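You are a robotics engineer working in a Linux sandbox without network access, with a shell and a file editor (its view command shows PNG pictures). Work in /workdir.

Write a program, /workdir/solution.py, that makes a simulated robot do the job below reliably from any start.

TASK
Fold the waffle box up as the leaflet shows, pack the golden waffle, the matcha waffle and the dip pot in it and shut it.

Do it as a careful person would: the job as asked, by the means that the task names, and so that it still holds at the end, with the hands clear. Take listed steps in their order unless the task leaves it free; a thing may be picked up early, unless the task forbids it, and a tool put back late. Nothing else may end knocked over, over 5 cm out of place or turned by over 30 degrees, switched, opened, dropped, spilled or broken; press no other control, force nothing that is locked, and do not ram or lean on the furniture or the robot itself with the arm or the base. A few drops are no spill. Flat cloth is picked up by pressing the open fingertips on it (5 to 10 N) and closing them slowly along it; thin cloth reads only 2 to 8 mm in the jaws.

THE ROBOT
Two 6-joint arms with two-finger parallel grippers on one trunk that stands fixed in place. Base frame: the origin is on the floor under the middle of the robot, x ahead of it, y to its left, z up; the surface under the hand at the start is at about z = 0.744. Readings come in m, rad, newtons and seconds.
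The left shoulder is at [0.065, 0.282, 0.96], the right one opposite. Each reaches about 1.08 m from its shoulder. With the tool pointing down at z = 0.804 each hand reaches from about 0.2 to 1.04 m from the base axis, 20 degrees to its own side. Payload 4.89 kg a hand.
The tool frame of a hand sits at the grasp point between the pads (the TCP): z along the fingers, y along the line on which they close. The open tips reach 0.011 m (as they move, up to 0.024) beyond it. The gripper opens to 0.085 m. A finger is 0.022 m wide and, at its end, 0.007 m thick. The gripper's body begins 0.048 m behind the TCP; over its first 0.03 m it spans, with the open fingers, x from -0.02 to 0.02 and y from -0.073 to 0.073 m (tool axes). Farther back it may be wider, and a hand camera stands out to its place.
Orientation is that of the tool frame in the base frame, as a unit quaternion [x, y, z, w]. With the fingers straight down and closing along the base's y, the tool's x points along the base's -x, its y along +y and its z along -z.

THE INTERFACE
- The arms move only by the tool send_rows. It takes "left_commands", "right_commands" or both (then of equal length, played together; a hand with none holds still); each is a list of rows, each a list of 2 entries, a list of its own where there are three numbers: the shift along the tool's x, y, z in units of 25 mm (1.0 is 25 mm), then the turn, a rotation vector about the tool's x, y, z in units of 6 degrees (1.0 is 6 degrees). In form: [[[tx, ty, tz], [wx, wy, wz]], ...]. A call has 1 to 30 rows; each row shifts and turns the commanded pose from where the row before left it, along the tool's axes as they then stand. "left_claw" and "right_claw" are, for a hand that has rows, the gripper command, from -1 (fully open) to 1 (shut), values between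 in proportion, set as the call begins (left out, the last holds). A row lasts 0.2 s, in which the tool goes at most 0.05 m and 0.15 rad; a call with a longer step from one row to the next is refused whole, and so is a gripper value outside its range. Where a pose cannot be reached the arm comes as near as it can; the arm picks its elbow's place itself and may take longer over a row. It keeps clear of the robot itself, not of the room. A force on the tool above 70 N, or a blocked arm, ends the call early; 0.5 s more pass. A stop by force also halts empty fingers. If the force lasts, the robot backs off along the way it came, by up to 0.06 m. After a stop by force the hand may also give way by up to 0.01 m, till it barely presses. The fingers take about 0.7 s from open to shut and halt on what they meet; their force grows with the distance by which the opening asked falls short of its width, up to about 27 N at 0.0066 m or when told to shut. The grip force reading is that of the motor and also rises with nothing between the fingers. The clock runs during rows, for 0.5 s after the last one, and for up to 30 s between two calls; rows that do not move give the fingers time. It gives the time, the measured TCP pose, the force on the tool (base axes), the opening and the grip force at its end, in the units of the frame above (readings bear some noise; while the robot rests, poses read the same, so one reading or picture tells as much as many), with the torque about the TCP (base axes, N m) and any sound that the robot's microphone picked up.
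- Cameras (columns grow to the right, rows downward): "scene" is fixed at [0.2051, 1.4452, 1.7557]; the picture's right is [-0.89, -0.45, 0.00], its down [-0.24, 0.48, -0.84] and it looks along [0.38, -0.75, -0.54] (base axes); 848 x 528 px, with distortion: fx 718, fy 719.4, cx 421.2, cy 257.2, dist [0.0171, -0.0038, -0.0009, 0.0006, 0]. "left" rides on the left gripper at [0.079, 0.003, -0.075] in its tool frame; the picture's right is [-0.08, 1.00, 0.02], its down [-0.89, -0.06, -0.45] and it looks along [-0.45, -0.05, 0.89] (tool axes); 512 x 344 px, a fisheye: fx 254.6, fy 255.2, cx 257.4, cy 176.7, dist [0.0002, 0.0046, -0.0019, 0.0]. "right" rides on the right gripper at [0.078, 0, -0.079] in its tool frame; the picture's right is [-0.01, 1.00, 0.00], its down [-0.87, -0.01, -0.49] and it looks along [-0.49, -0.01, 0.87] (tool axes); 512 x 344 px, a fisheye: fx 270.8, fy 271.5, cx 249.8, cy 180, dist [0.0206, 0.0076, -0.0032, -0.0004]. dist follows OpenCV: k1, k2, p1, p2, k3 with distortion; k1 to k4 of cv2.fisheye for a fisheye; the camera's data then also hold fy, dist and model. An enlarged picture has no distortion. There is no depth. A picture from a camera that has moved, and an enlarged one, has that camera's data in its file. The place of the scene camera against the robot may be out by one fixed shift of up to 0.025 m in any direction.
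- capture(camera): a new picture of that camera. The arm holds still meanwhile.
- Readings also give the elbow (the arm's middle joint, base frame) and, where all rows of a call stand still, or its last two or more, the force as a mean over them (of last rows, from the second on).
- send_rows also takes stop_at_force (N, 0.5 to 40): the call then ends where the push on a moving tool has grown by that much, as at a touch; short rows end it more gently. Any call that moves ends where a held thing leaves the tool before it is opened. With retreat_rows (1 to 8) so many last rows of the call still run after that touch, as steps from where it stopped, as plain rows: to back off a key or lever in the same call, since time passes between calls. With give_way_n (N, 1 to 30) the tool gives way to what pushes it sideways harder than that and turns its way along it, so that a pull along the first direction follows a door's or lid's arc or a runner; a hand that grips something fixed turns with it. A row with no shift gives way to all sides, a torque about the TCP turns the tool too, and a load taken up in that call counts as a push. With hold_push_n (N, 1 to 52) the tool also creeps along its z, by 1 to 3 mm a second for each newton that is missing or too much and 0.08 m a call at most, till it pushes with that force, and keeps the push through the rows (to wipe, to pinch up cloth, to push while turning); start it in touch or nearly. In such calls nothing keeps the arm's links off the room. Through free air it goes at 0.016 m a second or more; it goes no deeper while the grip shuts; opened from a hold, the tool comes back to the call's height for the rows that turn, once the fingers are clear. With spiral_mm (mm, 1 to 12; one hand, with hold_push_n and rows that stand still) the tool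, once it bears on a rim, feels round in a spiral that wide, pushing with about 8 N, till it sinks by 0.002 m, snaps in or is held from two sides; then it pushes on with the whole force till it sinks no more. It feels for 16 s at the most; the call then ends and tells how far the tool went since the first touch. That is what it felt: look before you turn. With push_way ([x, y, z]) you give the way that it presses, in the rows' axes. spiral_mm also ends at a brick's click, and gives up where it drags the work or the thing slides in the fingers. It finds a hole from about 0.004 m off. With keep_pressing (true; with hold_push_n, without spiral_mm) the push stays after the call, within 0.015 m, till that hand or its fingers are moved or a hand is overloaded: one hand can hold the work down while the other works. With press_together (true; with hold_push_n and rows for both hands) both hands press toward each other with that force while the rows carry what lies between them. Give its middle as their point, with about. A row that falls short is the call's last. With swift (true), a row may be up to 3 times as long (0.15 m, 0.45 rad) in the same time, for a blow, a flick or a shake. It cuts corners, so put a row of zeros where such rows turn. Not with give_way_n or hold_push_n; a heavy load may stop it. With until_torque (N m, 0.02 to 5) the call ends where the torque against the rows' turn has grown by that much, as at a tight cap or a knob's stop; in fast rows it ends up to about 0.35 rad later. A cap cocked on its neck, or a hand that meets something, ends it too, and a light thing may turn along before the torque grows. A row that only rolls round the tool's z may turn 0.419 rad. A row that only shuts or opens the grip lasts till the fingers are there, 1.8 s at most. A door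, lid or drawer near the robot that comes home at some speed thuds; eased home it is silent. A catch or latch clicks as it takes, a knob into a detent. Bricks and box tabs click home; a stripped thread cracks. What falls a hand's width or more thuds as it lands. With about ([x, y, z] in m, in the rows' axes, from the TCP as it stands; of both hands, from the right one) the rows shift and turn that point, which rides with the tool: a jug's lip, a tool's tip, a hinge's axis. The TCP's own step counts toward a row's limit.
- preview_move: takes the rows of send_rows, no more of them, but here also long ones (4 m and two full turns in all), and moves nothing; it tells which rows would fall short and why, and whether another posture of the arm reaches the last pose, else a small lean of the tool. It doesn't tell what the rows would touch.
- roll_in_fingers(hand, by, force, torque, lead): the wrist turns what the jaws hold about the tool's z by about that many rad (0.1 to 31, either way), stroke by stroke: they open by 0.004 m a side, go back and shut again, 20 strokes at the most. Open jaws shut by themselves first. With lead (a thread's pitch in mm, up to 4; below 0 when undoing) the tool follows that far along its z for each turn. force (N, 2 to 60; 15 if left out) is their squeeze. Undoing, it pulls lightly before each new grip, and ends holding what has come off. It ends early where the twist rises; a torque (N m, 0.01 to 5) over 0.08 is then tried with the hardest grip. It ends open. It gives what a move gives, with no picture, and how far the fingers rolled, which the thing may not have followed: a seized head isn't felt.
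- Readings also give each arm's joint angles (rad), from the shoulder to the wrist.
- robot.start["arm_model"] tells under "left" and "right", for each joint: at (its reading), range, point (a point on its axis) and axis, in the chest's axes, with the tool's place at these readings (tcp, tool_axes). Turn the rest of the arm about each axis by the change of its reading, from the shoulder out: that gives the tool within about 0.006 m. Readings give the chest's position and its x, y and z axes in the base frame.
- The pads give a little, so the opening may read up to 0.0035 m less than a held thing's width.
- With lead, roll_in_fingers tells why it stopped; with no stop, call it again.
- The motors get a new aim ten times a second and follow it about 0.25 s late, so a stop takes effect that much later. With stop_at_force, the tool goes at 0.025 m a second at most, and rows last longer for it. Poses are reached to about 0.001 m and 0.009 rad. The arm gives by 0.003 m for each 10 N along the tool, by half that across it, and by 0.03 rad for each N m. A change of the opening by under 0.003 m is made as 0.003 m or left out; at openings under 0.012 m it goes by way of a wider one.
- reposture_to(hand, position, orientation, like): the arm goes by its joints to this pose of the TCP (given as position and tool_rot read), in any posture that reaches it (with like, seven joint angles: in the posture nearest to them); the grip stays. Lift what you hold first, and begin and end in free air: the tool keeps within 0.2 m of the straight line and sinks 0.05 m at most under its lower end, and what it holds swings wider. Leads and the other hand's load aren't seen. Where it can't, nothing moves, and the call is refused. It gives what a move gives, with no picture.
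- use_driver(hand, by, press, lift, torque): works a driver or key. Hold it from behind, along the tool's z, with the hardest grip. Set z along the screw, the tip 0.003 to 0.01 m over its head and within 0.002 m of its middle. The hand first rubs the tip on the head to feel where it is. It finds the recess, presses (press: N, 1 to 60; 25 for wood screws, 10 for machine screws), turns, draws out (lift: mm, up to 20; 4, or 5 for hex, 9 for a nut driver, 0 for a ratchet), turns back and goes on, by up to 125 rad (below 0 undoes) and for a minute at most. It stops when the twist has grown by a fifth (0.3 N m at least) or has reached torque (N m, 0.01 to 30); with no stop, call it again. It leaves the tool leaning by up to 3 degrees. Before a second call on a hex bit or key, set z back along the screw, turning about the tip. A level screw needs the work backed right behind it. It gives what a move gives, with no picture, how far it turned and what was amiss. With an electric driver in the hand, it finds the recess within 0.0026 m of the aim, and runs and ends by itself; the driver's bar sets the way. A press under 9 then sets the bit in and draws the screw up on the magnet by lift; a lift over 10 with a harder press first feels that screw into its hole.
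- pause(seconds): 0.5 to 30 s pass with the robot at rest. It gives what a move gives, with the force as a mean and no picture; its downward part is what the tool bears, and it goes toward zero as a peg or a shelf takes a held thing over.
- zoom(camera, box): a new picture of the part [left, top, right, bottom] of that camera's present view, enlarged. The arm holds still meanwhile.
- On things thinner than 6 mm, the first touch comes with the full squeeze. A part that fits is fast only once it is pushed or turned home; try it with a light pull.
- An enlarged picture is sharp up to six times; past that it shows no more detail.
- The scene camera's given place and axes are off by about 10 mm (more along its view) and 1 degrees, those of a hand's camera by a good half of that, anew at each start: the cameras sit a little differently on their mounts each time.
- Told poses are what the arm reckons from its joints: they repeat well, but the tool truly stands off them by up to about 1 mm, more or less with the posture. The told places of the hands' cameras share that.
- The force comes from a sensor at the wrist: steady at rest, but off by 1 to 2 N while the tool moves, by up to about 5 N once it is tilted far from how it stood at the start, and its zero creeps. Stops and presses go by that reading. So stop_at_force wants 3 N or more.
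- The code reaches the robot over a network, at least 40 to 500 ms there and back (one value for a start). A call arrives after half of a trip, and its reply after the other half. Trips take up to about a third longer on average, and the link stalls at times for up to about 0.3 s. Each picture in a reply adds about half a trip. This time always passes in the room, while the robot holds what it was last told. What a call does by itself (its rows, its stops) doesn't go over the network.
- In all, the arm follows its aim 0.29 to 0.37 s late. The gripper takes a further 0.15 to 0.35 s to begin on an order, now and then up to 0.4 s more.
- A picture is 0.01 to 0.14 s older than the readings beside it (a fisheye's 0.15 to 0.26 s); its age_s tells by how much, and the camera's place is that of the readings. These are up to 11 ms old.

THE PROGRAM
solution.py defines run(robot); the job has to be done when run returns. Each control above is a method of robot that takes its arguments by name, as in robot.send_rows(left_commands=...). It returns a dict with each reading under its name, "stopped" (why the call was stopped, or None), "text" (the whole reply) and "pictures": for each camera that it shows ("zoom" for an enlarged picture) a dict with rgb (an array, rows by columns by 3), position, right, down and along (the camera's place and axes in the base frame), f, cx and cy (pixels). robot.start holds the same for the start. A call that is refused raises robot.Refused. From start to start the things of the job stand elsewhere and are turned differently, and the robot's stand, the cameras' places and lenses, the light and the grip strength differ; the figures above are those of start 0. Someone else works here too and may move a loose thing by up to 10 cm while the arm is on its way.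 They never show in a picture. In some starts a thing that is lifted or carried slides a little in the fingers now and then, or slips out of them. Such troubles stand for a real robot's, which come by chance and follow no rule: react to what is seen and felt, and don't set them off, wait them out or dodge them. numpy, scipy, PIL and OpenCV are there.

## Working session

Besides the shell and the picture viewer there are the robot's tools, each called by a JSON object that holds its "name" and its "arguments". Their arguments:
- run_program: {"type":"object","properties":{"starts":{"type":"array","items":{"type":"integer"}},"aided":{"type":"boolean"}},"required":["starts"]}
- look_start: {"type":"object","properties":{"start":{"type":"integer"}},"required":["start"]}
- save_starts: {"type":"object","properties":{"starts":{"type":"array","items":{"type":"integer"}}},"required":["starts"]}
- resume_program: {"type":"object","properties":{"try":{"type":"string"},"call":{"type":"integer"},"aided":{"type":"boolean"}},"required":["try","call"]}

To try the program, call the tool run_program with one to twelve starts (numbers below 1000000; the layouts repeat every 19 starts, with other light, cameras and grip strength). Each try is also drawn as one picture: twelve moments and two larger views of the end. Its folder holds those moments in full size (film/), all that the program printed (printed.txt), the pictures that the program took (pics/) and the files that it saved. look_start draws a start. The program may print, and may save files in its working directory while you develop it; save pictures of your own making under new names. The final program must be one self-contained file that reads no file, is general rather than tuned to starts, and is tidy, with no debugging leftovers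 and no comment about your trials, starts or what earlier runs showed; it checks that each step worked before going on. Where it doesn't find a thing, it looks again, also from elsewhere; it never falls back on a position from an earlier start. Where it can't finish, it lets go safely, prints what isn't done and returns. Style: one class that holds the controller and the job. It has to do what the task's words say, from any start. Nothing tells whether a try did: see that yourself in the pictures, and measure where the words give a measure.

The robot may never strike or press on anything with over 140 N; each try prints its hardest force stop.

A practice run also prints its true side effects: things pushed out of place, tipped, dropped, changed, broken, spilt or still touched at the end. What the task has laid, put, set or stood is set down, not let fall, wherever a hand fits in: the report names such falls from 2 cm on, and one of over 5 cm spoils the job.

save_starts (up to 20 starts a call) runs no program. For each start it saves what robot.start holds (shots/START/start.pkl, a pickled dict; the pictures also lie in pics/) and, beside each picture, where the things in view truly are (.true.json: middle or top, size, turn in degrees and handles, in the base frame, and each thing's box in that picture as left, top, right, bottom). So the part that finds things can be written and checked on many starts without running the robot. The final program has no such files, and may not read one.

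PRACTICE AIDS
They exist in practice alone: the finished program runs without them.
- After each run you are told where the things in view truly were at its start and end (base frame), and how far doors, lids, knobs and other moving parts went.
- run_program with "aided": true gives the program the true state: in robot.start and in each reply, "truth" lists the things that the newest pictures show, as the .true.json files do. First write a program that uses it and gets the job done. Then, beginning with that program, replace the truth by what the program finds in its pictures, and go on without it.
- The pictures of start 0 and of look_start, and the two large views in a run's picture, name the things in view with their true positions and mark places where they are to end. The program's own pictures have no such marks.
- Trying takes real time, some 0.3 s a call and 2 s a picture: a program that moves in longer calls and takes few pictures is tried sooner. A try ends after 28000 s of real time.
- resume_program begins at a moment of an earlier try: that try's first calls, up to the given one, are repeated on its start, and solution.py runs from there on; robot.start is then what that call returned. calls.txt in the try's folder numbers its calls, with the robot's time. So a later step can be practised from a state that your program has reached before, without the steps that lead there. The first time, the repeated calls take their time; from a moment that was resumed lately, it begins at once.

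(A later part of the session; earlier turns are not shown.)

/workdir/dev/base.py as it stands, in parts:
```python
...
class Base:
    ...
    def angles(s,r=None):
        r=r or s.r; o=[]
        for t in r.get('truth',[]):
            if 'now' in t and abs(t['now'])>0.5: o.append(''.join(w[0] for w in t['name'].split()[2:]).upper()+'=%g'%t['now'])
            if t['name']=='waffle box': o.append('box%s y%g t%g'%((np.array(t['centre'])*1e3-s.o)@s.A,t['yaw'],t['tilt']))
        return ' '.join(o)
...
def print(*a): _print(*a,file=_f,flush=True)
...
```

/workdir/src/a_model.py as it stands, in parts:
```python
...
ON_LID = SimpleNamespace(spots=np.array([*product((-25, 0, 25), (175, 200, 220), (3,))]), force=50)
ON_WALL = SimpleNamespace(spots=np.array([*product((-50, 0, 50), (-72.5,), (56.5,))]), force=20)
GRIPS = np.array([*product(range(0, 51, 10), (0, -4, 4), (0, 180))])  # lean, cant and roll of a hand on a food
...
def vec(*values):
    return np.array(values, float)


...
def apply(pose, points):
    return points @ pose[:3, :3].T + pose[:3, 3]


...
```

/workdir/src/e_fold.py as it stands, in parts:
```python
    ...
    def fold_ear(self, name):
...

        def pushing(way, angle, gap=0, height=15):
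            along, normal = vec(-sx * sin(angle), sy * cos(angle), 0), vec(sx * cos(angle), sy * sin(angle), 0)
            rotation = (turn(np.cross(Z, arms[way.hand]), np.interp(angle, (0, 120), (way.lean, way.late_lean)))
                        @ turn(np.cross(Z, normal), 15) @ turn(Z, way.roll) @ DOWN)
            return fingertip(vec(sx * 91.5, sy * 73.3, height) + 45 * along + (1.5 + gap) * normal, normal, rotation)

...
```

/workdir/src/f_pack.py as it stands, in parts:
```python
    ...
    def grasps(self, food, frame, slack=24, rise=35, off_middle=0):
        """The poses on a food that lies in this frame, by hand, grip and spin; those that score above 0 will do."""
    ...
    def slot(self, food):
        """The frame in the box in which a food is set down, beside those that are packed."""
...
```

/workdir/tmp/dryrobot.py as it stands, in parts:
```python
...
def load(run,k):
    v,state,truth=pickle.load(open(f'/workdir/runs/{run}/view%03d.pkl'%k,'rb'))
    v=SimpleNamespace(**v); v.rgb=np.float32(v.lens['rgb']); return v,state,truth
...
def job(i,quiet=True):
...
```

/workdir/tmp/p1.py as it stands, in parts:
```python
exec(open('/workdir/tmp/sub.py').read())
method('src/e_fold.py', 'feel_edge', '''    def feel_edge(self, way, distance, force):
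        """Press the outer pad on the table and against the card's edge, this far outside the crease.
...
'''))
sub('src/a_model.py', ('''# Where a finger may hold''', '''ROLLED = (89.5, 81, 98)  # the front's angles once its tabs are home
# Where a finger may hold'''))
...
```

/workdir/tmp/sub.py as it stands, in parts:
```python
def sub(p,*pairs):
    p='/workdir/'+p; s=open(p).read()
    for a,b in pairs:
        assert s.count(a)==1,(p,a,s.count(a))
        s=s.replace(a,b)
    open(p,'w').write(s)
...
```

```bash
cd /workdir && cat > tmp/p2.py <<'EOF'
exec(open('/workdir/tmp/sub.py').read())
sub('src/a_model.py', ('(-72.5,), (56.5,)', '(-75,), (56.5,)'))
sub('src/e_fold.py',
('''        def pushing(way, angle, gap=0, height=15):
            along,''', '''        def pushing(way, angle, gap=0, height=None):
            height = height or np.interp(angle, (0, 90), (12, 17))  # rising, to keep the ear's corner off the card
            along,'''))
EOF
python3 tmp/p2.py; cat dry.sh; cat tmp/t6.py; cat tmp/t8.py; cat dev/x5.py; cat build.sh
```

```text
#!/bin/bash
# usage: dry.sh script starts...
cd /workdir; export OMP_NUM_THREADS=1; f=$1; shift; a=("$@"); n=$(( (${#a[@]}+1)/2 ))
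timeout 560 python3 $f "${a[@]:0:$n}" > tmp/o1.txt 2>&1 & timeout 560 python3 $f "${a[@]:$n}" > tmp/o2.txt 2>&1; wait
cat tmp/o1.txt tmp/o2.txt | sed 's/:25\/0//g; s/  */ /g'
exec(open('/workdir/tmp/dryrobot.py').read())
J=WaffleBoxJob
J.force=lambda s,h: 40*Z
J.load=lambda s,w: vec(30,5)
J.fit_box=lambda s,*a,**k: 1
J.match_box=lambda s,*a,**k: 1
J.find_box=lambda s,*a: (1,0)
J.check=lambda s,h,n,*a: s.inspect(h)
J.trace=J.log=lambda *a:0
ims=[]
for i in map(int,sys.argv[1:]):
    s=job(i); out=[]; t0=time.time()
    s.note=lambda *a: a[0].startswith('pressed') or out.append(a[0] if a[0].startswith('tray') else ' '.join(map(str,a)))
    s.move({hand: [rigid(Z * max(0, REST_HEIGHT - aim[2, 3])) @ aim] for hand, aim in s.aim.items()})
    p0=s.place.copy()
    for f,*a in s.steps()[:12]:
        out.append('|'+(''.join(w[0] for w in a[0].split()) if a and isinstance(a[0],str) else f.__name__[:5]))
        try: f(*a)
        except RuntimeError as e: out.append('FAIL '+str(e))
    s.let_go(); s.back_off()
    txt=' '.join(out).replace('team ','').replace(' room ',':').replace(' cost ','/').replace('left','L').replace('right','R').replace(' hold 0','')
    import re; print(i,'%.0fs sim %.0f'%(time.time()-t0,s.reply['time_s']),re.sub(r' hold \d+','*',txt),flush=True)
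    pickle.dump(({k:v for k,v in s.__dict__.items() if k not in ('robot','note','keep')},s.robot.r),open('folded%d.pkl'%i,'wb'))
    p1=s.place; s.place=p0; ims.append(sketch(s,[p1],str(i)))
    cv2.imwrite('sk%d.png'%i,ims[-1])
# dry test of packing + closing from tmp/folded<i>.pkl
exec(open('/workdir/tmp/dryrobot.py').read())
import re
J=WaffleBoxJob
J.force=lambda s,h: 20*Z
J.fit_box=J.match_box=lambda s,*a,**k: 1
J.find_box=lambda s,*a: (1,0)
J.check=lambda s,h,n,*a: s.inspect(h)
J.trace=J.log=lambda *a:0
J.load=lambda s,w: vec(0,0)
J.grip_force=lambda s,h,c=4:3
J.food_shift=lambda *a:np.zeros(3)
def spot(s,view,name,lift=0):
    f=s.real[name]
    if name in s.packed: f=s.packed[name]; return SimpleNamespace(name=name,size=f.size,place=np.r_[apply(s.box,f.place[:3]),f.place[3]+s.place[3]])
    if s.in_sight(view,f.place[None,:3])[0]: return SimpleNamespace(name=name,size=f.size,place=f.place)
J.spot_food=spot
ca=J.carry
def carry(s,f,a,b):
    out.append('lean%.0f'%np.degrees(np.arccos(-a.pose[2,2])))
    ca(s,f,a,b); s.real[f.name]=SimpleNamespace(size=f.size,place=np.r_[b.frame[:3,3],heading(b.frame[:,0])])
J.carry=carry
ro=J.route
def route(s,*a):
    r=ro(s,*a)
    if s.carried: out.append('h%.0f'%(r[0][:,2,3].max()-s.place[2])+' OFF'*int(apply(inv(level(s.corner)),r[0][:,:3,3])[:,0].min()<20))
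    return r
J.route=route
tw=J.turn_waffle
def turn_waffle(s,f):
    tw(s,f); F=s.turned; s.real[f.name]=SimpleNamespace(size=f.size,place=np.r_[F[:3,3],heading(F[:,0])]); out.append('by%.0f'%wrap(heading(F[:,0])-f.place[3]))
J.turn_waffle=turn_waffle
for i in map(int,sys.argv[1:]):
    s=job(i); out=[]; t0=time.time(); s.real=dict(s.foods)
    st,r=pickle.load(open('folded%d.pkl'%i,'rb')); s.__dict__.update(st); s.robot.r=r; s.holder=None; t1=r['time_s']
    s.note=lambda *a: a[0].startswith(('pressed','found','packed','  at','touch')) or out.append(' '.join(map(str,a)))
    for f,*a in s.steps()[12:]:
        out.append('|'+f.__name__[:4])
        s.subject=a[0]
        try: f(*a)
        except (RuntimeError,KeyError,ValueError) as e: out.append('FAIL '+str(e)); s.carried=None
    txt=' '.join(out).replace('team ','').replace(' room ',':').replace(' cost ','/').replace('left','L').replace('right','R').replace(' hold 0','').replace('direct ','').replace(' pick ',',').replace(' put ',',').replace(' 45,45,45 lean0','')
    print(i,'%.0fs sim %.0f'%(time.time()-t0,s.reply['time_s']-t1),re.sub(r' hold \d+','*',txt),flush=True)
def trial(s):
    s.run()
#!/bin/bash
cd /workdir
if [ "$1" = final ]; then cat src/[a-z]_*.py | grep -v '#dbg$' > solution.py
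else cat src/[a-z]_*.py src/dbg.py "$@" > solution.py; fi
python3 -m py_compile solution.py
```

```bash
cd /workdir && sed -i 's/^J.trace=J.log=lambda \*a:0$/J.trace=J.log=lambda *a:0; J.press_home=lambda *a:0/' tmp/t6.py && ./build.sh dev/x5.py && ./dry.sh tmp/t6.py 4 6 16 9 | cut -c1-420 && ./dry.sh tmp/t8.py 4 6 16 9 | cut -c1-400
```

```text
4 34s sim 921 |rs L* |ls move by [-76.3 91.3 0. -4.5] from 15 slide L L* |lbe R:21/4* |rbe R* |lfe L* |rfe L* |break L* |roll_ L:22/0* |break R:22/4* |rw L:24/0* |lw R* tray L |f R:20/0* tray L tray L
6 24s sim 972 |ls L* brink |rs move by [-34.6 -69.6 0. -0.5] from -18 slide L R:25/4* |rbe L:25/9* |lbe L* |rfe R:25/3* |lfe R* |break R* |roll_ R:25/8* |break L* |lw R:23/0* |rw L:18/0* tray L |f L:20/0* tray L tray L
16 34s sim 945 |ls L* brink |rs move by [-50.7 72.4 0. 8. ] from 14 slide L L* |rbe L* |lbe L* |rfe R:25/9* |lfe R* |break R* |roll_ R:25/8* |break L* |lw R:23/0* |rw L:18/0* tray L |f L:20/0* tray L tray L
9 55s sim 1025 |ls R* |rs L* |rbe L* |lbe L* |rfe move by [15. 32.1 0. 21. ] from 12 slide L L* |lfe R:25/10* |break move by [ 0. 0. 0. -24.] from 13 slide L R* |roll_ R:25/8* |break L* |lw move by [ 46.9 -65.5 0. 36. ] from -16 slide L R:24/0* |rw L:18/0* tray L |f L:20/0* tray L tray L
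4 19s sim 543 |pack R 18,33,45 lean20 h266 |push |pack R -58,-58,23 turn R:25/-34 (60, 150, 40) by60 R 17,39,23 lean30 h271 |push |pack R 40,43,45 lean10 h180 |rais R:25/8* |shut R*
6 7s sim 489 |pack R 42,45,45 lean0 h120 |push |pack R 28,41,31 lean11 h120 |push |pack R 42,43,45 lean4 h120 |rais L* |shut L*
16 10s sim 532 |pack R 41,43,45 lean10 h120 |push |pack R 10,37,23 stage R 11 lean30 h64 L 23,45,23 lean4 h120 |push |pack R 25,39,45 lean20 h120 |rais L* |shut L*
9 21s sim 617 |pack L -185,-185,45 turn R:23/-34 (60, 150, 40) by60 R -110,39,45 stage R 12 lean40 h248 L 43,45,45 lean0 h250 |push |pack L 17,35,25 lean11 h120 |push |pack L 24,41,45 lean20 h120 |rais move by [-59.1 58.7 0. -24. ] from 20 slide L:22/4 L* |shut L*
```

```bash
cd /workdir && cat > tmp/t11.py <<'EOF'
exec(open('/workdir/tmp/dryrobot.py').read())
s=job(6); st,r=pickle.load(open('folded6.pkl','rb')); s.__dict__.update(st); s.robot.r=r; s.holder=None; s.subject='matcha waffle'
for w in (44,48,52,54):
  out=[]
  for over in (0,3):
    for lack in (-2,0,2,4):
      for side in (88,):
        s.angles['left side']=side
        s.packed={'golden waffle':SimpleNamespace(place=vec(s.far*(78-w/2-lack),2,3,90),size=vec(110,w,21))}
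        f=SimpleNamespace(name='matcha waffle',size=vec(112,w+over,21))
        fr=s.slot(f); g=s.grasps(f,fr,2,70)
        out.append('%.0f:%.0f'%(apply(inv(s.box),fr[:3,3])[0],g.scores.max()))
  print(w,*out)
print({k:round(float(v)) for k,v in s.angles.items()})
EOF
python3 tmp/t11.py
```

```text
44 -21:45 -21:45 -21:43 -21:39 -21:45 -21:43 -21:41 -21:37
48 -21:40 -21:36 -21:32 -21:29 -21:37 -21:34 -21:30 -21:27
52 -21:29 -21:26 -22:24 -24:24 -21:27 -22:24 -24:24 -26:22
54 -21:24 -23:24 -25:24 -27:19 -22:24 -24:22 -26:16 -28:-20
{'floor': 0, 'front wall': 90, 'wall top': 81, 'inner wall': 98, 'back wall': 30, 'lid': 5, 'flap': 62, 'left side': 88, 'left front ear': 85, 'left back ear': 85, 'left wing': 88, 'right side': 88, 'right front ear': 85, 'right back ear': 85, 'right wing': 88}
```

{"name": "run_program", "arguments": {"starts": [101,99,104,106,111,114,115,117,118,120,127,130], "aided": true}}

```text
start 101: the program ran to its end; ended at 2347 s after 871 calls; force stops 0; side effects: none; picture: runs/068_start101/film.png
truly, at the start (base frame, m): waffle box middle [0.777, 0.012, 0.733], turned -2.0 degrees; golden waffle middle [0.903, -0.308, 0.742], turned -7.0 degrees; waffle box inside top [0.777, 0.014, 0.735], turned -2.0 degrees; matcha waffle middle [0.721, -0.436, 0.742], turned 64.0 degrees; dip pot middle [0.868, -0.399, 0.745], turned 68.0 degrees; waffle box left back ear middle [0.663, 0.119, 0.733], turned to 0.0 degrees (shut 90.0, open 0.0); waffle box left side middle [0.659, 0.017, 0.733], turned to -0.0 degrees (shut 90.0, open 0.0); waffle box left lid wing middle [0.678, 0.22, 0.733], turned to 0.0 degrees (shut 90.0, open 0.0); waffle box left front ear middle [0.655, -0.086, 0.733], turned to -0.0 degrees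 (shut 90.0, open 0.0); waffle box back wall middle [0.781, 0.115, 0.733], turned to -0.0 degrees (shut 90.0, open 0.0); waffle box lid middle [0.785, 0.213, 0.733], turned to 0.0 degrees (shut 90.0, open 0.0); waffle box front wall middle [0.772, -0.091, 0.733], turned to -0.0 degrees (shut 90.0, open 0.0); waffle box wall top middle [0.771, -0.121, 0.733], turned to -0.0 degrees (shut 90.0, open 0.0); waffle box inner wall middle [0.77, -0.151, 0.733], turned to -0.0 degrees (shut 90.0, open 0.0); waffle box lid flap middle [0.788, 0.306, 0.733], turned to 0.0 degrees (shut 90.0, open 0.0)
truly, at the end (base frame, m): 
truly, parts that move: waffle box left back ear turns from 90 (shut) to 0 (open) degrees: 0 at the start, -28.1 to 145.5 on the way, 89.5 at the end; waffle box left side turns from 90 (shut) to 0 (open) degrees: -0 at the start, -0 to 146.9 on the way, 89.6 at the end; waffle box left lid wing turns from 90 (shut) to 0 (open) degrees: 0 at the start, 0 to 160.8 on the way, 88 at the end; waffle box left front ear turns from 90 (shut) to 0 (open) degrees: -0 at the start, -28.1 to 143.6 on the way, 89.6 at the end; waffle box back wall turns from 90 (shut) to 0 (open) degrees: -0 at the start, -0.3 to 90.5 on the way, 87.5 at the end; waffle box lid turns from 90 (shut) to 0 (open) degrees: 0 at the start, 0 to 91.6 on the way, 91.6 at the end; waffle box front wall turns from 90 (shut) to 0 (open) degrees: -0 at the start, -0 to 90.5 on the way, 89.5 at the end; waffle box wall top turns from 90 (shut) to 0 (open) degrees: -0 at the start, -0 to 97.4 on the way, 81.3 at the end

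start 99: the program ran to its end; ended at 2307 s after 872 calls; force stops 0; side effects: none; picture: runs/068_start99/film.png
truly, at the start (base frame, m): waffle box middle [0.775, 0.021, 0.743], turned -175.0 degrees; golden waffle middle [0.71, -0.399, 0.752], turned -164.0 degrees; waffle box inside top [0.775, 0.019, 0.744], turned -175.0 degrees; matcha waffle middle [0.868, -0.502, 0.752], turned 32.0 degrees; dip pot middle [0.893, -0.363, 0.754], turned -135.0 degrees; waffle box right front ear middle [0.647, 0.112, 0.743], turned to -0.0 degrees (shut 90.0, open 0.0); waffle box right side middle [0.657, 0.01, 0.743], turned to -0.0 degrees (shut 90.0, open 0.0); waffle box front wall middle [0.765, 0.124, 0.743], turned to -0.0 degrees (shut 90.0, open 0.0); waffle box wall top middle [0.762, 0.154, 0.743], turned to -0.0 degrees (shut 90.0, open 0.0); waffle box right back ear middle [0.667, -0.092, 0.743], turned to 0.0 degrees (shut 90.0, open 0.0); waffle box inner wall middle [0.759, 0.183, 0.743], turned to -0.0 degrees (shut 90.0, open 0.0); waffle box right lid wing middle [0.687, -0.193, 0.743], turned to 0.0 degrees (shut 90.0, open 0.0); waffle box back wall middle [0.785, -0.082, 0.743], turned to -0.0 degrees (shut 90.0, open 0.0); waffle box lid flap middle [0.803, -0.272, 0.743], turned to 0.0 degrees (shut 90.0, open 0.0)
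truly, at the end (base frame, m): waffle box middle [0.704, 0.109, 0.743], turned -178.0 degrees; golden waffle middle [0.757, 0.111, 0.755], turned -87.0 degrees; waffle box inside top [0.704, 0.107, 0.744], turned -178.0 degrees; matcha waffle middle [0.704, 0.106, 0.755], turned -88.0 degrees; dip pot middle [0.652, 0.108, 0.757], turned -134.0 degrees
truly, parts that move: waffle box right front ear turns from 90 (shut) to 0 (open) degrees: -0 at the start, -41.9 to 145 on the way, 89.6 at the end; waffle box right side turns from 90 (shut) to 0 (open) degrees: -0 at the start, -0 to 150.1 on the way, 89.2 at the end; waffle box front wall turns from 90 (shut) to 0 (open) degrees: -0 at the start, -0 to 90.5 on the way, 89.5 at the end; waffle box wall top turns from 90 (shut) to 0 (open) degrees: -0 at the start, -0 to 96.4 on the way, 81 at the end; waffle box right back ear turns from 90 (shut) to 0 (open) degrees: 0 at the start, -41.9 to 144.4 on the way, 89.5 at the end; waffle box inner wall turns from 90 (shut) to 0 (open) degrees: -0 at the start, -0 to 110 on the way, 98.1 at the end; waffle box right lid wing turns from 90 (shut) to 0 (open) degrees: 0 at the start, 0 to 161.1 on the way, 94.6 at the end; waffle box back wall turns from 90 (shut) to 0 (open) degrees: -0 at the start, -0.1 to 90.5 on the way, 88.4 at the end

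start 104: the program ran to its end; ended at 2489 s after 948 calls; force stops 0; side effects: none; picture: runs/068_start104/film.png
truly, at the start (base frame, m): waffle box middle [0.703, 0.255, 0.742], turned 20.0 degrees; golden waffle middle [1.013, -0.119, 0.751], turned -70.0 degrees; waffle box inside top [0.703, 0.257, 0.744], turned 20.0 degrees; matcha waffle middle [0.846, -0.094, 0.751], turned 73.0 degrees; dip pot middle [0.951, 0.035, 0.752], turned 44.0 degrees; waffle box back wall middle [0.667, 0.352, 0.742], turned to -0.0 degrees (shut 90.0, open 0.0); waffle box lid middle [0.634, 0.444, 0.742], turned to 0.0 degrees (shut 90.0, open 0.0); waffle box left back ear middle [0.557, 0.311, 0.742], turned to 0.0 degrees (shut 90.0, open 0.0); waffle box left lid wing middle [0.532, 0.41, 0.742], turned to 0.0 degrees (shut 90.0, open 0.0); waffle box right back ear middle [0.778, 0.392, 0.742], turned to 0.0 degrees (shut 90.0, open 0.0); waffle box left side middle [0.592, 0.215, 0.742], turned to -0.0 degrees (shut 90.0, open 0.0); waffle box right lid wing middle [0.733, 0.484, 0.742], turned to 0.0 degrees (shut 90.0, open 0.0); waffle box lid flap middle [0.601, 0.532, 0.742], turned to 0.0 degrees (shut 90.0, open 0.0); waffle box right side middle [0.814, 0.296, 0.742], turned to -0.0 degrees (shut 90.0, open 0.0); waffle box front wall middle [0.739, 0.158, 0.742], turned to -0.0 degrees (shut 90.0, open 0.0); waffle box left front ear middle [0.628, 0.118, 0.742], turned to -0.0 degrees (shut 90.0, open 0.0)
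truly, at the end (base frame, m): waffle box middle [0.729, 0.17, 0.742], turned 32.0 degrees
truly, parts that move: waffle box back wall turns from 90 (shut) to 0 (open) degrees: -0 at the start, -0 to 90.5 on the way, 87.8 at the end; waffle box lid turns from 90 (shut) to 0 (open) degrees: 0 at the start, 0 to 92 on the way, 92 at the end; waffle box left back ear turns from 90 (shut) to 0 (open) degrees: 0 at the start, -41.3 to 145.2 on the way, 89.5 at the end; waffle box left lid wing turns from 90 (shut) to 0 (open) degrees: 0 at the start, -0.1 to 161.9 on the way, 94.1 at the end; waffle box right back ear turns from 90 (shut) to 0 (open) degrees: 0 at the start, -40.6 to 145.4 on the way, 89.5 at the end; waffle box left side turns from 90 (shut) to 0 (open) degrees: -0 at the start, -0 to 149.9 on the way, 89.3 at the end; waffle box right lid wing turns from 90 (shut) to 0 (open) degrees: 0 at the start, 0 to 159.9 on the way, 90.1 at the end; waffle box lid flap turns from 90 (shut) to 0 (open) degrees: 0 at the start, 0 to 116.5 on the way, 87.8 at the end

start 106: the program ran to its end; ended at 2291 s after 809 calls; force stops 0; side effects: none; picture: runs/068_start106/film.png
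truly, at the start (base frame, m): waffle box middle [0.76, 0.197, 0.735], turned 12.0 degrees; golden waffle middle [0.673, -0.162, 0.743], turned 104.0 degrees; waffle box inside top [0.76, 0.199, 0.736], turned 12.0 degrees; matcha waffle middle [0.763, -0.077, 0.743], turned 111.0 degrees; dip pot middle [1.067, -0.292, 0.745], turned -13.0 degrees; waffle box left back ear middle [0.624, 0.274, 0.735], turned to 0.0 degrees (shut 90.0, open 0.0); waffle box left side middle [0.645, 0.173, 0.735], turned to -0.0 degrees (shut 90.0, open 0.0); waffle box back wall middle [0.74, 0.298, 0.735], turned to -0.0 degrees (shut 90.0, open 0.0); waffle box left lid wing middle [0.614, 0.376, 0.735], turned to 0.0 degrees (shut 90.0, open 0.0); waffle box lid middle [0.72, 0.394, 0.735], turned to 0.0 degrees (shut 90.0, open 0.0); waffle box left front ear middle [0.666, 0.073, 0.735], turned to -0.0 degrees (shut 90.0, open 0.0); waffle box front wall middle [0.781, 0.096, 0.735], turned to -0.0 degrees (shut 90.0, open 0.0); waffle box right back ear middle [0.855, 0.321, 0.735], turned to 0.0 degrees (shut 90.0, open 0.0); waffle box wall top middle [0.787, 0.067, 0.735], turned to -0.0 degrees (shut 90.0, open 0.0); waffle box right side middle [0.876, 0.221, 0.735], turned to -0.0 degrees (shut 90.0, open 0.0); waffle box lid flap middle [0.701, 0.486, 0.735], turned to 0.0 degrees (shut 90.0, open 0.0)
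truly, at the end (base frame, m): 
truly, parts that move: waffle box left back ear turns from 90 (shut) to 0 (open) degrees: 0 at the start, -27.9 to 145.6 on the way, 89.5 at the end; waffle box left side turns from 90 (shut) to 0 (open) degrees: -0 at the start, -0 to 146.8 on the way, 89.8 at the end; waffle box back wall turns from 90 (shut) to 0 (open) degrees: -0 at the start, -0 to 90.5 on the way, 87.6 at the end; waffle box left lid wing turns from 90 (shut) to 0 (open) degrees: 0 at the start, 0 to 161 on the way, 94.9 at the end; waffle box lid turns from 90 (shut) to 0 (open) degrees: 0 at the start, -0.4 to 92.3 on the way, 92.3 at the end; waffle box left front ear turns from 90 (shut) to 0 (open) degrees: -0 at the start, -27.9 to 144.3 on the way, 89.6 at the end; waffle box front wall turns from 90 (shut) to 0 (open) degrees: -0 at the start, -0 to 90.5 on the way, 89.5 at the end; waffle box right back ear turns from 90 (shut) to 0 (open) degrees: 0 at the start, -40.8 to 146 on the way, 89.5 at the end

start 111: the program ran to its end; ended at 2363 s after 857 calls; force stops 0; side effects: none; picture: runs/068_start111/film.png
truly, at the start (base frame, m): waffle box middle [0.756, -0.002, 0.747], turned -1.0 degrees; golden waffle middle [0.838, -0.278, 0.756], turned -74.0 degrees; waffle box inside top [0.756, 0.0, 0.748], turned -1.0 degrees; matcha waffle middle [0.779, -0.412, 0.756], turned 144.0 degrees; dip pot middle [0.964, -0.335, 0.758], turned 59.0 degrees; waffle box left back ear middle [0.639, 0.102, 0.747], turned to 0.0 degrees (shut 90.0, open 0.0); waffle box left side middle [0.638, 0.0, 0.747], turned to -0.0 degrees (shut 90.0, open 0.0); waffle box left lid wing middle [0.652, 0.204, 0.747], turned to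 0.0 degrees (shut 90.0, open 0.0); waffle box back wall middle [0.757, 0.102, 0.747], turned to -0.0 degrees (shut 90.0, open 0.0); waffle box left front ear middle [0.637, -0.103, 0.747], turned to -0.0 degrees (shut 90.0, open 0.0); waffle box lid middle [0.759, 0.2, 0.747], turned to 0.0 degrees (shut 90.0, open 0.0); waffle box lid flap middle [0.76, 0.293, 0.747], turned to 0.0 degrees (shut 90.0, open 0.0); waffle box front wall middle [0.755, -0.105, 0.747], turned to -0.0 degrees (shut 90.0, open 0.0); waffle box inner wall middle [0.754, -0.164, 0.747], turned to -0.0 degrees (shut 90.0, open 0.0)
truly, at the end (base frame, m): waffle box middle [0.707, 0.079, 0.747], turned 7.0 degrees; golden waffle middle [0.759, 0.089, 0.759], turned -83.0 degrees; waffle box inside top [0.706, 0.081, 0.748], turned 7.0 degrees; matcha waffle middle [0.708, 0.081, 0.759], turned 97.0 degrees; dip pot middle [0.964, -0.335, 0.758], turned 59.0 degrees
truly, parts that move: waffle box left back ear turns from 90 (shut) to 0 (open) degrees: 0 at the start, -36.4 to 146 on the way, 85.3 at the end; waffle box left side turns from 90 (shut) to 0 (open) degrees: -0 at the start, -0 to 148.7 on the way, 89.2 at the end; waffle box left lid wing turns from 90 (shut) to 0 (open) degrees: 0 at the start, 0 to 161.9 on the way, 96.4 at the end; waffle box back wall turns from 90 (shut) to 0 (open) degrees: -0 at the start, -0 to 90.5 on the way, 29.9 at the end; waffle box left front ear turns from 90 (shut) to 0 (open) degrees: -0 at the start, -36.5 to 147.2 on the way, 89.6 at the end; waffle box lid turns from 90 (shut) to 0 (open) degrees: 0 at the start, 0 to 5.1 on the way, 4.2 at the end; waffle box lid flap turns from 90 (shut) to 0 (open) degrees: 0 at the start, 0 to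 115.4 on the way, 58.9 at the end; waffle box front wall turns from 90 (shut) to 0 (open) degrees: -0 at the start, -0 to 90.5 on the way, 89.5 at the end
Gave up because the dip pot has moved. Not done: pack (dip pot); raise lid (back wall, lid, flap); shut (back wall, lid, flap).

start 114: the program ran to its end; ended at 2149 s after 833 calls; force stops 0; side effects: none; picture: runs/068_start114/film.png
truly, at the start (base frame, m): waffle box middle [0.749, 0.22, 0.745], turned -37.0 degrees; golden waffle middle [0.756, -0.267, 0.753], turned 115.0 degrees; waffle box inside top [0.75, 0.221, 0.747], turned -37.0 degrees; matcha waffle middle [0.92, -0.294, 0.753], turned 57.0 degrees; dip pot middle [0.829, -0.084, 0.756], turned 126.0 degrees; waffle box left front ear middle [0.593, 0.209, 0.745], turned to -0.0 degrees (shut 90.0, open 0.0); waffle box left side middle [0.655, 0.291, 0.745], turned to -0.0 degrees (shut 90.0, open 0.0); waffle box front wall middle [0.687, 0.137, 0.745], turned to -0.0 degrees (shut 90.0, open 0.0); waffle box wall top middle [0.669, 0.114, 0.745], turned to -0.0 degrees (shut 90.0, open 0.0); waffle box inner wall middle [0.651, 0.09, 0.745], turned to -0.0 degrees (shut 90.0, open 0.0); waffle box left back ear middle [0.717, 0.373, 0.745], turned to 0.0 degrees (shut 90.0, open 0.0); waffle box back wall middle [0.812, 0.302, 0.745], turned to -0.0 degrees (shut 90.0, open 0.0); waffle box right front ear middle [0.781, 0.067, 0.745], turned to -0.0 degrees (shut 90.0, open 0.0); waffle box right side middle [0.843, 0.148, 0.745], turned to -0.0 degrees (shut 90.0, open 0.0); waffle box left lid wing middle [0.787, 0.447, 0.745], turned to 0.0 degrees (shut 90.0, open 0.0)
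truly, at the end (base frame, m): 
truly, parts that move: waffle box left front ear turns from 90 (shut) to 0 (open) degrees: -0 at the start, -45.9 to 145.2 on the way, 89.6 at the end; waffle box left side turns from 90 (shut) to 0 (open) degrees: -0 at the start, -0 to 151.3 on the way, 89.3 at the end; waffle box front wall turns from 90 (shut) to 0 (open) degrees: -0 at the start, -0 to 90.5 on the way, 89.5 at the end; waffle box wall top turns from 90 (shut) to 0 (open) degrees: -0 at the start, -0 to 96.8 on the way, 80.4 at the end; waffle box inner wall turns from 90 (shut) to 0 (open) degrees: -0 at the start, -0 to 110.2 on the way, 98.8 at the end; waffle box left back ear turns from 90 (shut) to 0 (open) degrees: 0 at the start, -45.8 to 144.5 on the way, 89.6 at the end; waffle box back wall turns from 90 (shut) to 0 (open) degrees: -0 at the start, -0.5 to 90.5 on the way, 87.6 at the end; waffle box right front ear turns from 90 (shut) to 0 (open) degrees: -0 at the start, -47.5 to 145 on the way, 89.6 at the end

start 115: the program ran to its end; ended at 1938 s after 678 calls; force stops 0; side effects: none; picture: runs/068_start115/film.png
truly, at the start (base frame, m): waffle box middle [0.839, 0.011, 0.742], turned 169.0 degrees; golden waffle middle [0.869, -0.385, 0.75], turned -44.0 degrees; waffle box inside top [0.839, 0.009, 0.744], turned 169.0 degrees; matcha waffle middle [0.648, -0.347, 0.75], turned 113.0 degrees; dip pot middle [0.958, -0.382, 0.753], turned 70.0 degrees; waffle box right side middle [0.723, 0.034, 0.742], turned to -0.0 degrees (shut 90.0, open 0.0); waffle box right back ear middle [0.704, -0.067, 0.742], turned to 0.0 degrees (shut 90.0, open 0.0); waffle box right front ear middle [0.743, 0.134, 0.742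], turned to -0.0 degrees (shut 90.0, open 0.0); waffle box right lid wing middle [0.695, -0.169, 0.742], turned to 0.0 degrees (shut 90.0, open 0.0); waffle box lid flap middle [0.782, -0.278, 0.742], turned to 0.0 degrees (shut 90.0, open 0.0); waffle box back wall middle [0.819, -0.09, 0.742], turned to -0.0 degrees (shut 90.0, open 0.0); waffle box front wall middle [0.859, 0.112, 0.742], turned to -0.0 degrees (shut 90.0, open 0.0); waffle box wall top middle [0.865, 0.142, 0.742], turned to -0.0 degrees (shut 90.0, open 0.0); waffle box lid middle [0.8, -0.186, 0.742], turned to 0.0 degrees (shut 90.0, open 0.0); waffle box inner wall middle [0.87, 0.171, 0.742], turned to -0.0 degrees (shut 90.0, open 0.0); waffle box left side middle [0.955, -0.012, 0.742], turned to -0.0 degrees (shut 90.0, open 0.0)
truly, at the end (base frame, m): waffle box middle [0.685, 0.164, 0.742], turned -177.0 degrees; golden waffle middle [0.74, 0.162, 0.753], turned 93.0 degrees; waffle box inside top [0.685, 0.162, 0.744], turned -177.0 degrees; matcha waffle middle [0.692, 0.159, 0.753], turned 93.0 degrees; dip pot middle [0.958, -0.382, 0.753], turned 70.0 degrees
truly, parts that move: waffle box right side turns from 90 (shut) to 0 (open) degrees: -0 at the start, -0 to 148.6 on the way, 90.4 at the end; waffle box right back ear turns from 90 (shut) to 0 (open) degrees: 0 at the start, -35.9 to 146.2 on the way, 86.1 at the end; waffle box right front ear turns from 90 (shut) to 0 (open) degrees: -0 at the start, -36 to 145.2 on the way, 89.6 at the end; waffle box right lid wing turns from 90 (shut) to 0 (open) degrees: 0 at the start, 0 to 159.6 on the way, 94.9 at the end; waffle box lid flap turns from 90 (shut) to 0 (open) degrees: 0 at the start, 0 to 116 on the way,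 59 at the end; waffle box back wall turns from 90 (shut) to 0 (open) degrees: -0 at the start, -0.1 to 90.5 on the way, 32.3 at the end; waffle box front wall turns from 90 (shut) to 0 (open) degrees: -0 at the start, -0 to 90.6 on the way, 89.5 at the end; waffle box wall top turns from 90 (shut) to 0 (open) degrees: -0 at the start, -0 to 97.6 on the way, 81 at the end
Gave up because the dip pot has moved. Not done: pack (dip pot); raise lid (back wall, lid, flap); shut (back wall, lid, flap).

start 117: the program ran to its end; ended at 2143 s after 851 calls; force stops 0; side effects: none; picture: runs/068_start117/film.png
truly, at the start (base frame, m): waffle box middle [0.778, -0.195, 0.75], turned -24.0 degrees; golden waffle middle [0.896, -0.475, 0.758], turned 78.0 degrees; waffle box inside top [0.778, -0.194, 0.751], turned -24.0 degrees; matcha waffle middle [0.69, -0.541, 0.758], turned 29.0 degrees; dip pot middle [0.605, -0.415, 0.76], turned 6.0 degrees; waffle box left back ear middle [0.713, -0.053, 0.75], turned to 0.0 degrees (shut 90.0, open 0.0); waffle box left side middle [0.67, -0.146, 0.75], turned to -0.0 degrees (shut 90.0, open 0.0); waffle box left lid wing middle [0.765, 0.035, 0.75], turned to 0.0 degrees (shut 90.0, open 0.0); waffle box left front ear middle [0.628, -0.24, 0.75], turned to -0.0 degrees (shut 90.0, open 0.0); waffle box inner wall middle [0.71, -0.343, 0.75], turned to -0.0 degrees (shut 90.0, open 0.0); waffle box wall top middle [0.723, -0.316, 0.75], turned to -0.0 degrees (shut 90.0, open 0.0); waffle box back wall middle [0.82, -0.101, 0.75], turned to -0.0 degrees (shut 90.0, open 0.0); waffle box lid middle [0.861, -0.012, 0.75], turned to 0.0 degrees (shut 90.0, open 0.0)
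truly, at the end (base frame, m): 
truly, parts that move: waffle box left back ear turns from 90 (shut) to 0 (open) degrees: 0 at the start, -31.6 to 144.2 on the way, 89.5 at the end; waffle box left side turns from 90 (shut) to 0 (open) degrees: -0 at the start, -0 to 147.6 on the way, 90.3 at the end; waffle box left lid wing turns from 90 (shut) to 0 (open) degrees: 0 at the start, 0 to 161.8 on the way, 91.2 at the end; waffle box left front ear turns from 90 (shut) to 0 (open) degrees: -0 at the start, -31.7 to 145.2 on the way, 89.6 at the end; waffle box inner wall turns from 90 (shut) to 0 (open) degrees: -0 at the start, -0 to 109.9 on the way, 94.7 at the end; waffle box wall top turns from 90 (shut) to 0 (open) degrees: -0 at the start, -0 to 97.4 on the way, 84.5 at the end; waffle box back wall turns from 90 (shut) to 0 (open) degrees: -0 at the start, -0.1 to 90.5 on the way, 87.5 at the end; waffle box lid turns from 90 (shut) to 0 (open) degrees: 0 at the start, -0.2 to 91.5 on the way, 91.5 at the end

start 118: the program ran to its end; ended at 1552 s after 488 calls; force stops 0; side effects: none; picture: runs/068_start118/film.png
truly, at the start (base frame, m): waffle box middle [0.775, 0.021, 0.743], turned -175.0 degrees; golden waffle middle [0.71, -0.399, 0.752], turned -164.0 degrees; waffle box inside top [0.775, 0.019, 0.744], turned -175.0 degrees; matcha waffle middle [0.868, -0.502, 0.752], turned 32.0 degrees; dip pot middle [0.893, -0.363, 0.754], turned -135.0 degrees; waffle box right front ear middle [0.647, 0.112, 0.743], turned to -0.0 degrees (shut 90.0, open 0.0); waffle box right side middle [0.657, 0.01, 0.743], turned to -0.0 degrees (shut 90.0, open 0.0); waffle box front wall middle [0.765, 0.124, 0.743], turned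 to -0.0 degrees (shut 90.0, open 0.0); waffle box wall top middle [0.762, 0.154, 0.743], turned to -0.0 degrees (shut 90.0, open 0.0); waffle box inner wall middle [0.759, 0.183, 0.743], turned to -0.0 degrees (shut 90.0, open 0.0); waffle box right back ear middle [0.667, -0.092, 0.743], turned to 0.0 degrees (shut 90.0, open 0.0); waffle box back wall middle [0.785, -0.082, 0.743], turned to -0.0 degrees (shut 90.0, open 0.0); waffle box left front ear middle [0.882, 0.134, 0.743], turned to -0.0 degrees (shut 90.0, open 0.0); waffle box left side middle [0.892, 0.032, 0.743], turned to -0.0 degrees (shut 90.0, open 0.0); waffle box right lid wing middle [0.687, -0.193, 0.743], turned to 0.0 degrees (shut 90.0, open 0.0); waffle box left back ear middle [0.902, -0.07, 0.743], turned to 0.0 degrees (shut 90.0, open 0.0)
truly, at the end (base frame, m): waffle box middle [0.702, 0.102, 0.782], turned -179.0 degrees; golden waffle middle [0.71, -0.399, 0.752], turned -164.0 degrees; waffle box inside top [0.702, 0.099, 0.782], turned -179.0 degrees; matcha waffle middle [0.868, -0.502, 0.752], turned 32.0 degrees; dip pot middle [0.893, -0.363, 0.754], turned -135.0 degrees
truly, parts that move: waffle box right front ear turns from 90 (shut) to 0 (open) degrees: -0 at the start, -37.6 to 145.2 on the way, 89.6 at the end; waffle box right side turns from 90 (shut) to 0 (open) degrees: -0 at the start, -0 to 149 on the way, 89.5 at the end; waffle box front wall turns from 90 (shut) to 0 (open) degrees: -0 at the start, -0 to 90.5 on the way, 89.6 at the end; waffle box wall top turns from 90 (shut) to 0 (open) degrees: -0 at the start, -0 to 97.2 on the way, 80.2 at the end; waffle box inner wall turns from 90 (shut) to 0 (open) degrees: -0 at the start, -0 to 109.6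 on the way, 98.9 at the end; waffle box right back ear turns from 90 (shut) to 0 (open) degrees: 0 at the start, -37.5 to 144.8 on the way, 84.4 at the end; waffle box back wall turns from 90 (shut) to 0 (open) degrees: -0 at the start, -0.2 to 90.5 on the way, 30.6 at the end; waffle box left front ear turns from 90 (shut) to 0 (open) degrees: -0 at the start, -44.7 to 144.1 on the way, 89.6 at the end
Gave up because the box can't be made out. Not done: pack (golden waffle); push aside (golden waffle); pack (matcha waffle); push aside (matcha waffle); pack (dip pot); raise lid (back wall, lid, flap); shut (back wall, lid, flap).

start 120: the program ran to its end; ended at 2246 s after 774 calls; force stops 0; side effects: none; picture: runs/068_start120/film.png
truly, at the start (base frame, m): waffle box middle [0.777, 0.012, 0.733], turned -2.0 degrees; golden waffle middle [0.903, -0.308, 0.742], turned -7.0 degrees; waffle box inside top [0.777, 0.014, 0.735], turned -2.0 degrees; matcha waffle middle [0.721, -0.436, 0.742], turned 64.0 degrees; dip pot middle [0.868, -0.399, 0.745], turned 68.0 degrees; waffle box left back ear middle [0.663, 0.119, 0.733], turned to 0.0 degrees (shut 90.0, open 0.0); waffle box left side middle [0.659, 0.017, 0.733], turned to -0.0 degrees (shut 90.0, open 0.0); waffle box back wall middle [0.781, 0.115, 0.733], turned to -0.0 degrees (shut 90.0, open 0.0); waffle box left lid wing middle [0.678, 0.22, 0.733], turned to 0.0 degrees (shut 90.0, open 0.0); waffle box left front ear middle [0.655, -0.086, 0.733], turned to -0.0 degrees (shut 90.0, open 0.0); waffle box lid middle [0.785, 0.213, 0.733], turned to 0.0 degrees (shut 90.0, open 0.0); waffle box front wall middle [0.772, -0.091, 0.733], turned to -0.0 degrees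 (shut 90.0, open 0.0); waffle box wall top middle [0.771, -0.121, 0.733], turned to -0.0 degrees (shut 90.0, open 0.0); waffle box right back ear middle [0.899, 0.11, 0.733], turned to 0.0 degrees (shut 90.0, open 0.0); waffle box inner wall middle [0.77, -0.151, 0.733], turned to -0.0 degrees (shut 90.0, open 0.0); waffle box right side middle [0.895, 0.007, 0.733], turned to -0.0 degrees (shut 90.0, open 0.0)
truly, at the end (base frame, m): waffle box middle [0.752, -0.04, 0.733], turned 2.0 degrees
truly, parts that move: waffle box left back ear turns from 90 (shut) to 0 (open) degrees: 0 at the start, -39.8 to 145 on the way, 89.5 at the end; waffle box left side turns from 90 (shut) to 0 (open) degrees: -0 at the start, -0 to 149.6 on the way, 90.2 at the end; waffle box back wall turns from 90 (shut) to 0 (open) degrees: -0 at the start, -0.1 to 90.5 on the way, 87.7 at the end; waffle box left lid wing turns from 90 (shut) to 0 (open) degrees: 0 at the start, 0 to 161.3 on the way, 95.6 at the end; waffle box left front ear turns from 90 (shut) to 0 (open) degrees: -0 at the start, -39.9 to 142.9 on the way, 89.6 at the end; waffle box lid turns from 90 (shut) to 0 (open) degrees: 0 at the start, -0.1 to 92.8 on the way, 92.8 at the end; waffle box front wall turns from 90 (shut) to 0 (open) degrees: -0 at the start, -0 to 90.5 on the way, 89.5 at the end; waffle box wall top turns from 90 (shut) to 0 (open) degrees: -0 at the start, -0 to 97.4 on the way, 80.5 at the end

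start 127: the program ran to its end; ended at 2182 s after 863 calls; force stops 0; side effects: none; picture: runs/068_start127/film.png
truly, at the start (base frame, m): waffle box middle [0.849, -0.061, 0.75], turned 157.0 degrees; golden waffle middle [0.76, -0.608, 0.759], turned -118.0 degrees; waffle box inside top [0.848, -0.062, 0.752], turned 157.0 degrees; matcha waffle middle [0.646, -0.463, 0.759], turned -84.0 degrees; dip pot middle [0.882, -0.585, 0.761], turned 22.0 degrees; waffle box right side middle [0.74, -0.015, 0.75], turned to 0.0 degrees (shut 90.0, open 0.0); waffle box right back ear middle [0.7, -0.11, 0.75], turned to 0.0 degrees (shut 90.0, open 0.0); waffle box right front ear middle [0.78, 0.079, 0.75], turned to -0.0 degrees (shut 90.0, open 0.0); waffle box right lid wing middle [0.671, -0.208, 0.75], turned to 0.0 degrees (shut 90.0, open 0.0); waffle box lid flap middle [0.735, -0.333, 0.75], turned to 0.0 degrees (shut 90.0, open 0.0); waffle box back wall middle [0.809, -0.156, 0.75], turned to -0.0 degrees (shut 90.0, open 0.0); waffle box lid middle [0.771, -0.246, 0.75], turned to 0.0 degrees (shut 90.0, open 0.0); waffle box front wall middle [0.889, 0.035, 0.75], turned to -0.0 degrees (shut 90.0, open 0.0); waffle box wall top middle [0.9, 0.062, 0.75], turned to -0.0 degrees (shut 90.0, open 0.0)
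truly, at the end (base frame, m): waffle box middle [0.793, 0.063, 0.75], turned 170.0 degrees; golden waffle middle [0.843, 0.053, 0.762], turned -99.0 degrees; waffle box inside top [0.792, 0.062, 0.752], turned 170.0 degrees; matcha waffle middle [0.791, 0.059, 0.762], turned -99.0 degrees
truly, parts that move: waffle box right side turns from 90 (shut) to 0 (open) degrees: 0 at the start, 0 to 147.7 on the way, 89.8 at the end; waffle box right back ear turns from 90 (shut) to 0 (open) degrees: 0 at the start, -32.1 to 145.4 on the way, 89.5 at the end; waffle box right front ear turns from 90 (shut) to 0 (open) degrees: -0 at the start, -32.2 to 145 on the way, 89.6 at the end; waffle box right lid wing turns from 90 (shut) to 0 (open) degrees: 0 at the start, 0 to 163 on the way, 96.2 at the end; waffle box lid flap turns from 90 (shut) to 0 (open) degrees: 0 at the start, 0 to 116.8 on the way, 86.9 at the end; waffle box back wall turns from 90 (shut) to 0 (open) degrees: -0 at the start, -0.1 to 90.5 on the way, 87.7 at the end; waffle box lid turns from 90 (shut) to 0 (open) degrees: 0 at the start, -0.3 to 92.9 on the way, 92.9 at the end; waffle box front wall turns from 90 (shut) to 0 (open) degrees: -0 at the start, -0 to 90.6 on the way, 89.5 at the end

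start 130: the program ran to its end; ended at 2056 s after 815 calls; force stops 0; side effects: none; picture: runs/068_start130/film.png
truly, at the start (base frame, m): waffle box middle [0.756, -0.002, 0.747], turned -1.0 degrees; golden waffle middle [0.838, -0.278, 0.756], turned -74.0 degrees; waffle box inside top [0.756, 0.0, 0.748], turned -1.0 degrees; matcha waffle middle [0.779, -0.412, 0.756], turned 144.0 degrees; dip pot middle [0.964, -0.335, 0.758], turned 59.0 degrees; waffle box left lid wing middle [0.652, 0.204, 0.747], turned to 0.0 degrees (shut 90.0, open 0.0); waffle box left back ear middle [0.639, 0.102, 0.747], turned to 0.0 degrees (shut 90.0, open 0.0); waffle box lid middle [0.759, 0.199, 0.747], turned to 0.0 degrees (shut 90.0, open 0.0); waffle box back wall middle [0.757, 0.101, 0.747], turned to -0.0 degrees (shut 90.0, open 0.0); waffle box lid flap middle [0.76, 0.293, 0.747], turned to 0.0 degrees (shut 90.0, open 0.0); waffle box left side middle [0.638, 0.0, 0.747], turned to -0.0 degrees (shut 90.0, open 0.0); waffle box inner wall middle [0.754, -0.164, 0.747], turned to -0.0 degrees (shut 90.0, open 0.0); waffle box left front ear middle [0.637, -0.103, 0.747], turned to -0.0 degrees (shut 90.0, open 0.0); waffle box wall top middle [0.754, -0.135, 0.747], turned to -0.0 degrees (shut 90.0, open 0.0); waffle box right lid wing middle [0.866, 0.201, 0.747], turned to 0.0 degrees (shut 90.0, open 0.0); waffle box front wall middle [0.755, -0.105, 0.747], turned to -0.0 degrees (shut 90.0, open 0.0)
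truly, at the end (base frame, m): 
truly, parts that move: waffle box left lid wing turns from 90 (shut) to 0 (open) degrees: 0 at the start, 0 to 163.9 on the way, 97.1 at the end; waffle box left back ear turns from 90 (shut) to 0 (open) degrees: 0 at the start, -29.5 to 144.7 on the way, 89.5 at the end; waffle box lid turns from 90 (shut) to 0 (open) degrees: 0 at the start, -0.1 to 92.8 on the way, 92.8 at the end; waffle box back wall turns from 90 (shut) to 0 (open) degrees: -0 at the start, -0 to 90.5 on the way, 87.7 at the end; waffle box lid flap turns from 90 (shut) to 0 (open) degrees: 0 at the start, 0 to 116.8 on the way, 87 at the end; waffle box left side turns from 90 (shut) to 0 (open) degrees: -0 at the start, -0 to 147.2 on the way, 90.1 at the end; waffle box inner wall turns from 90 (shut) to 0 (open) degrees: -0 at the start, -0 to 108.3 on the way, 97.6 at the end; waffle box left front ear turns from 90 (shut) to 0 (open) degrees: -0 at the start, -29.6 to 145.9 on the way, 89.6 at the end
```

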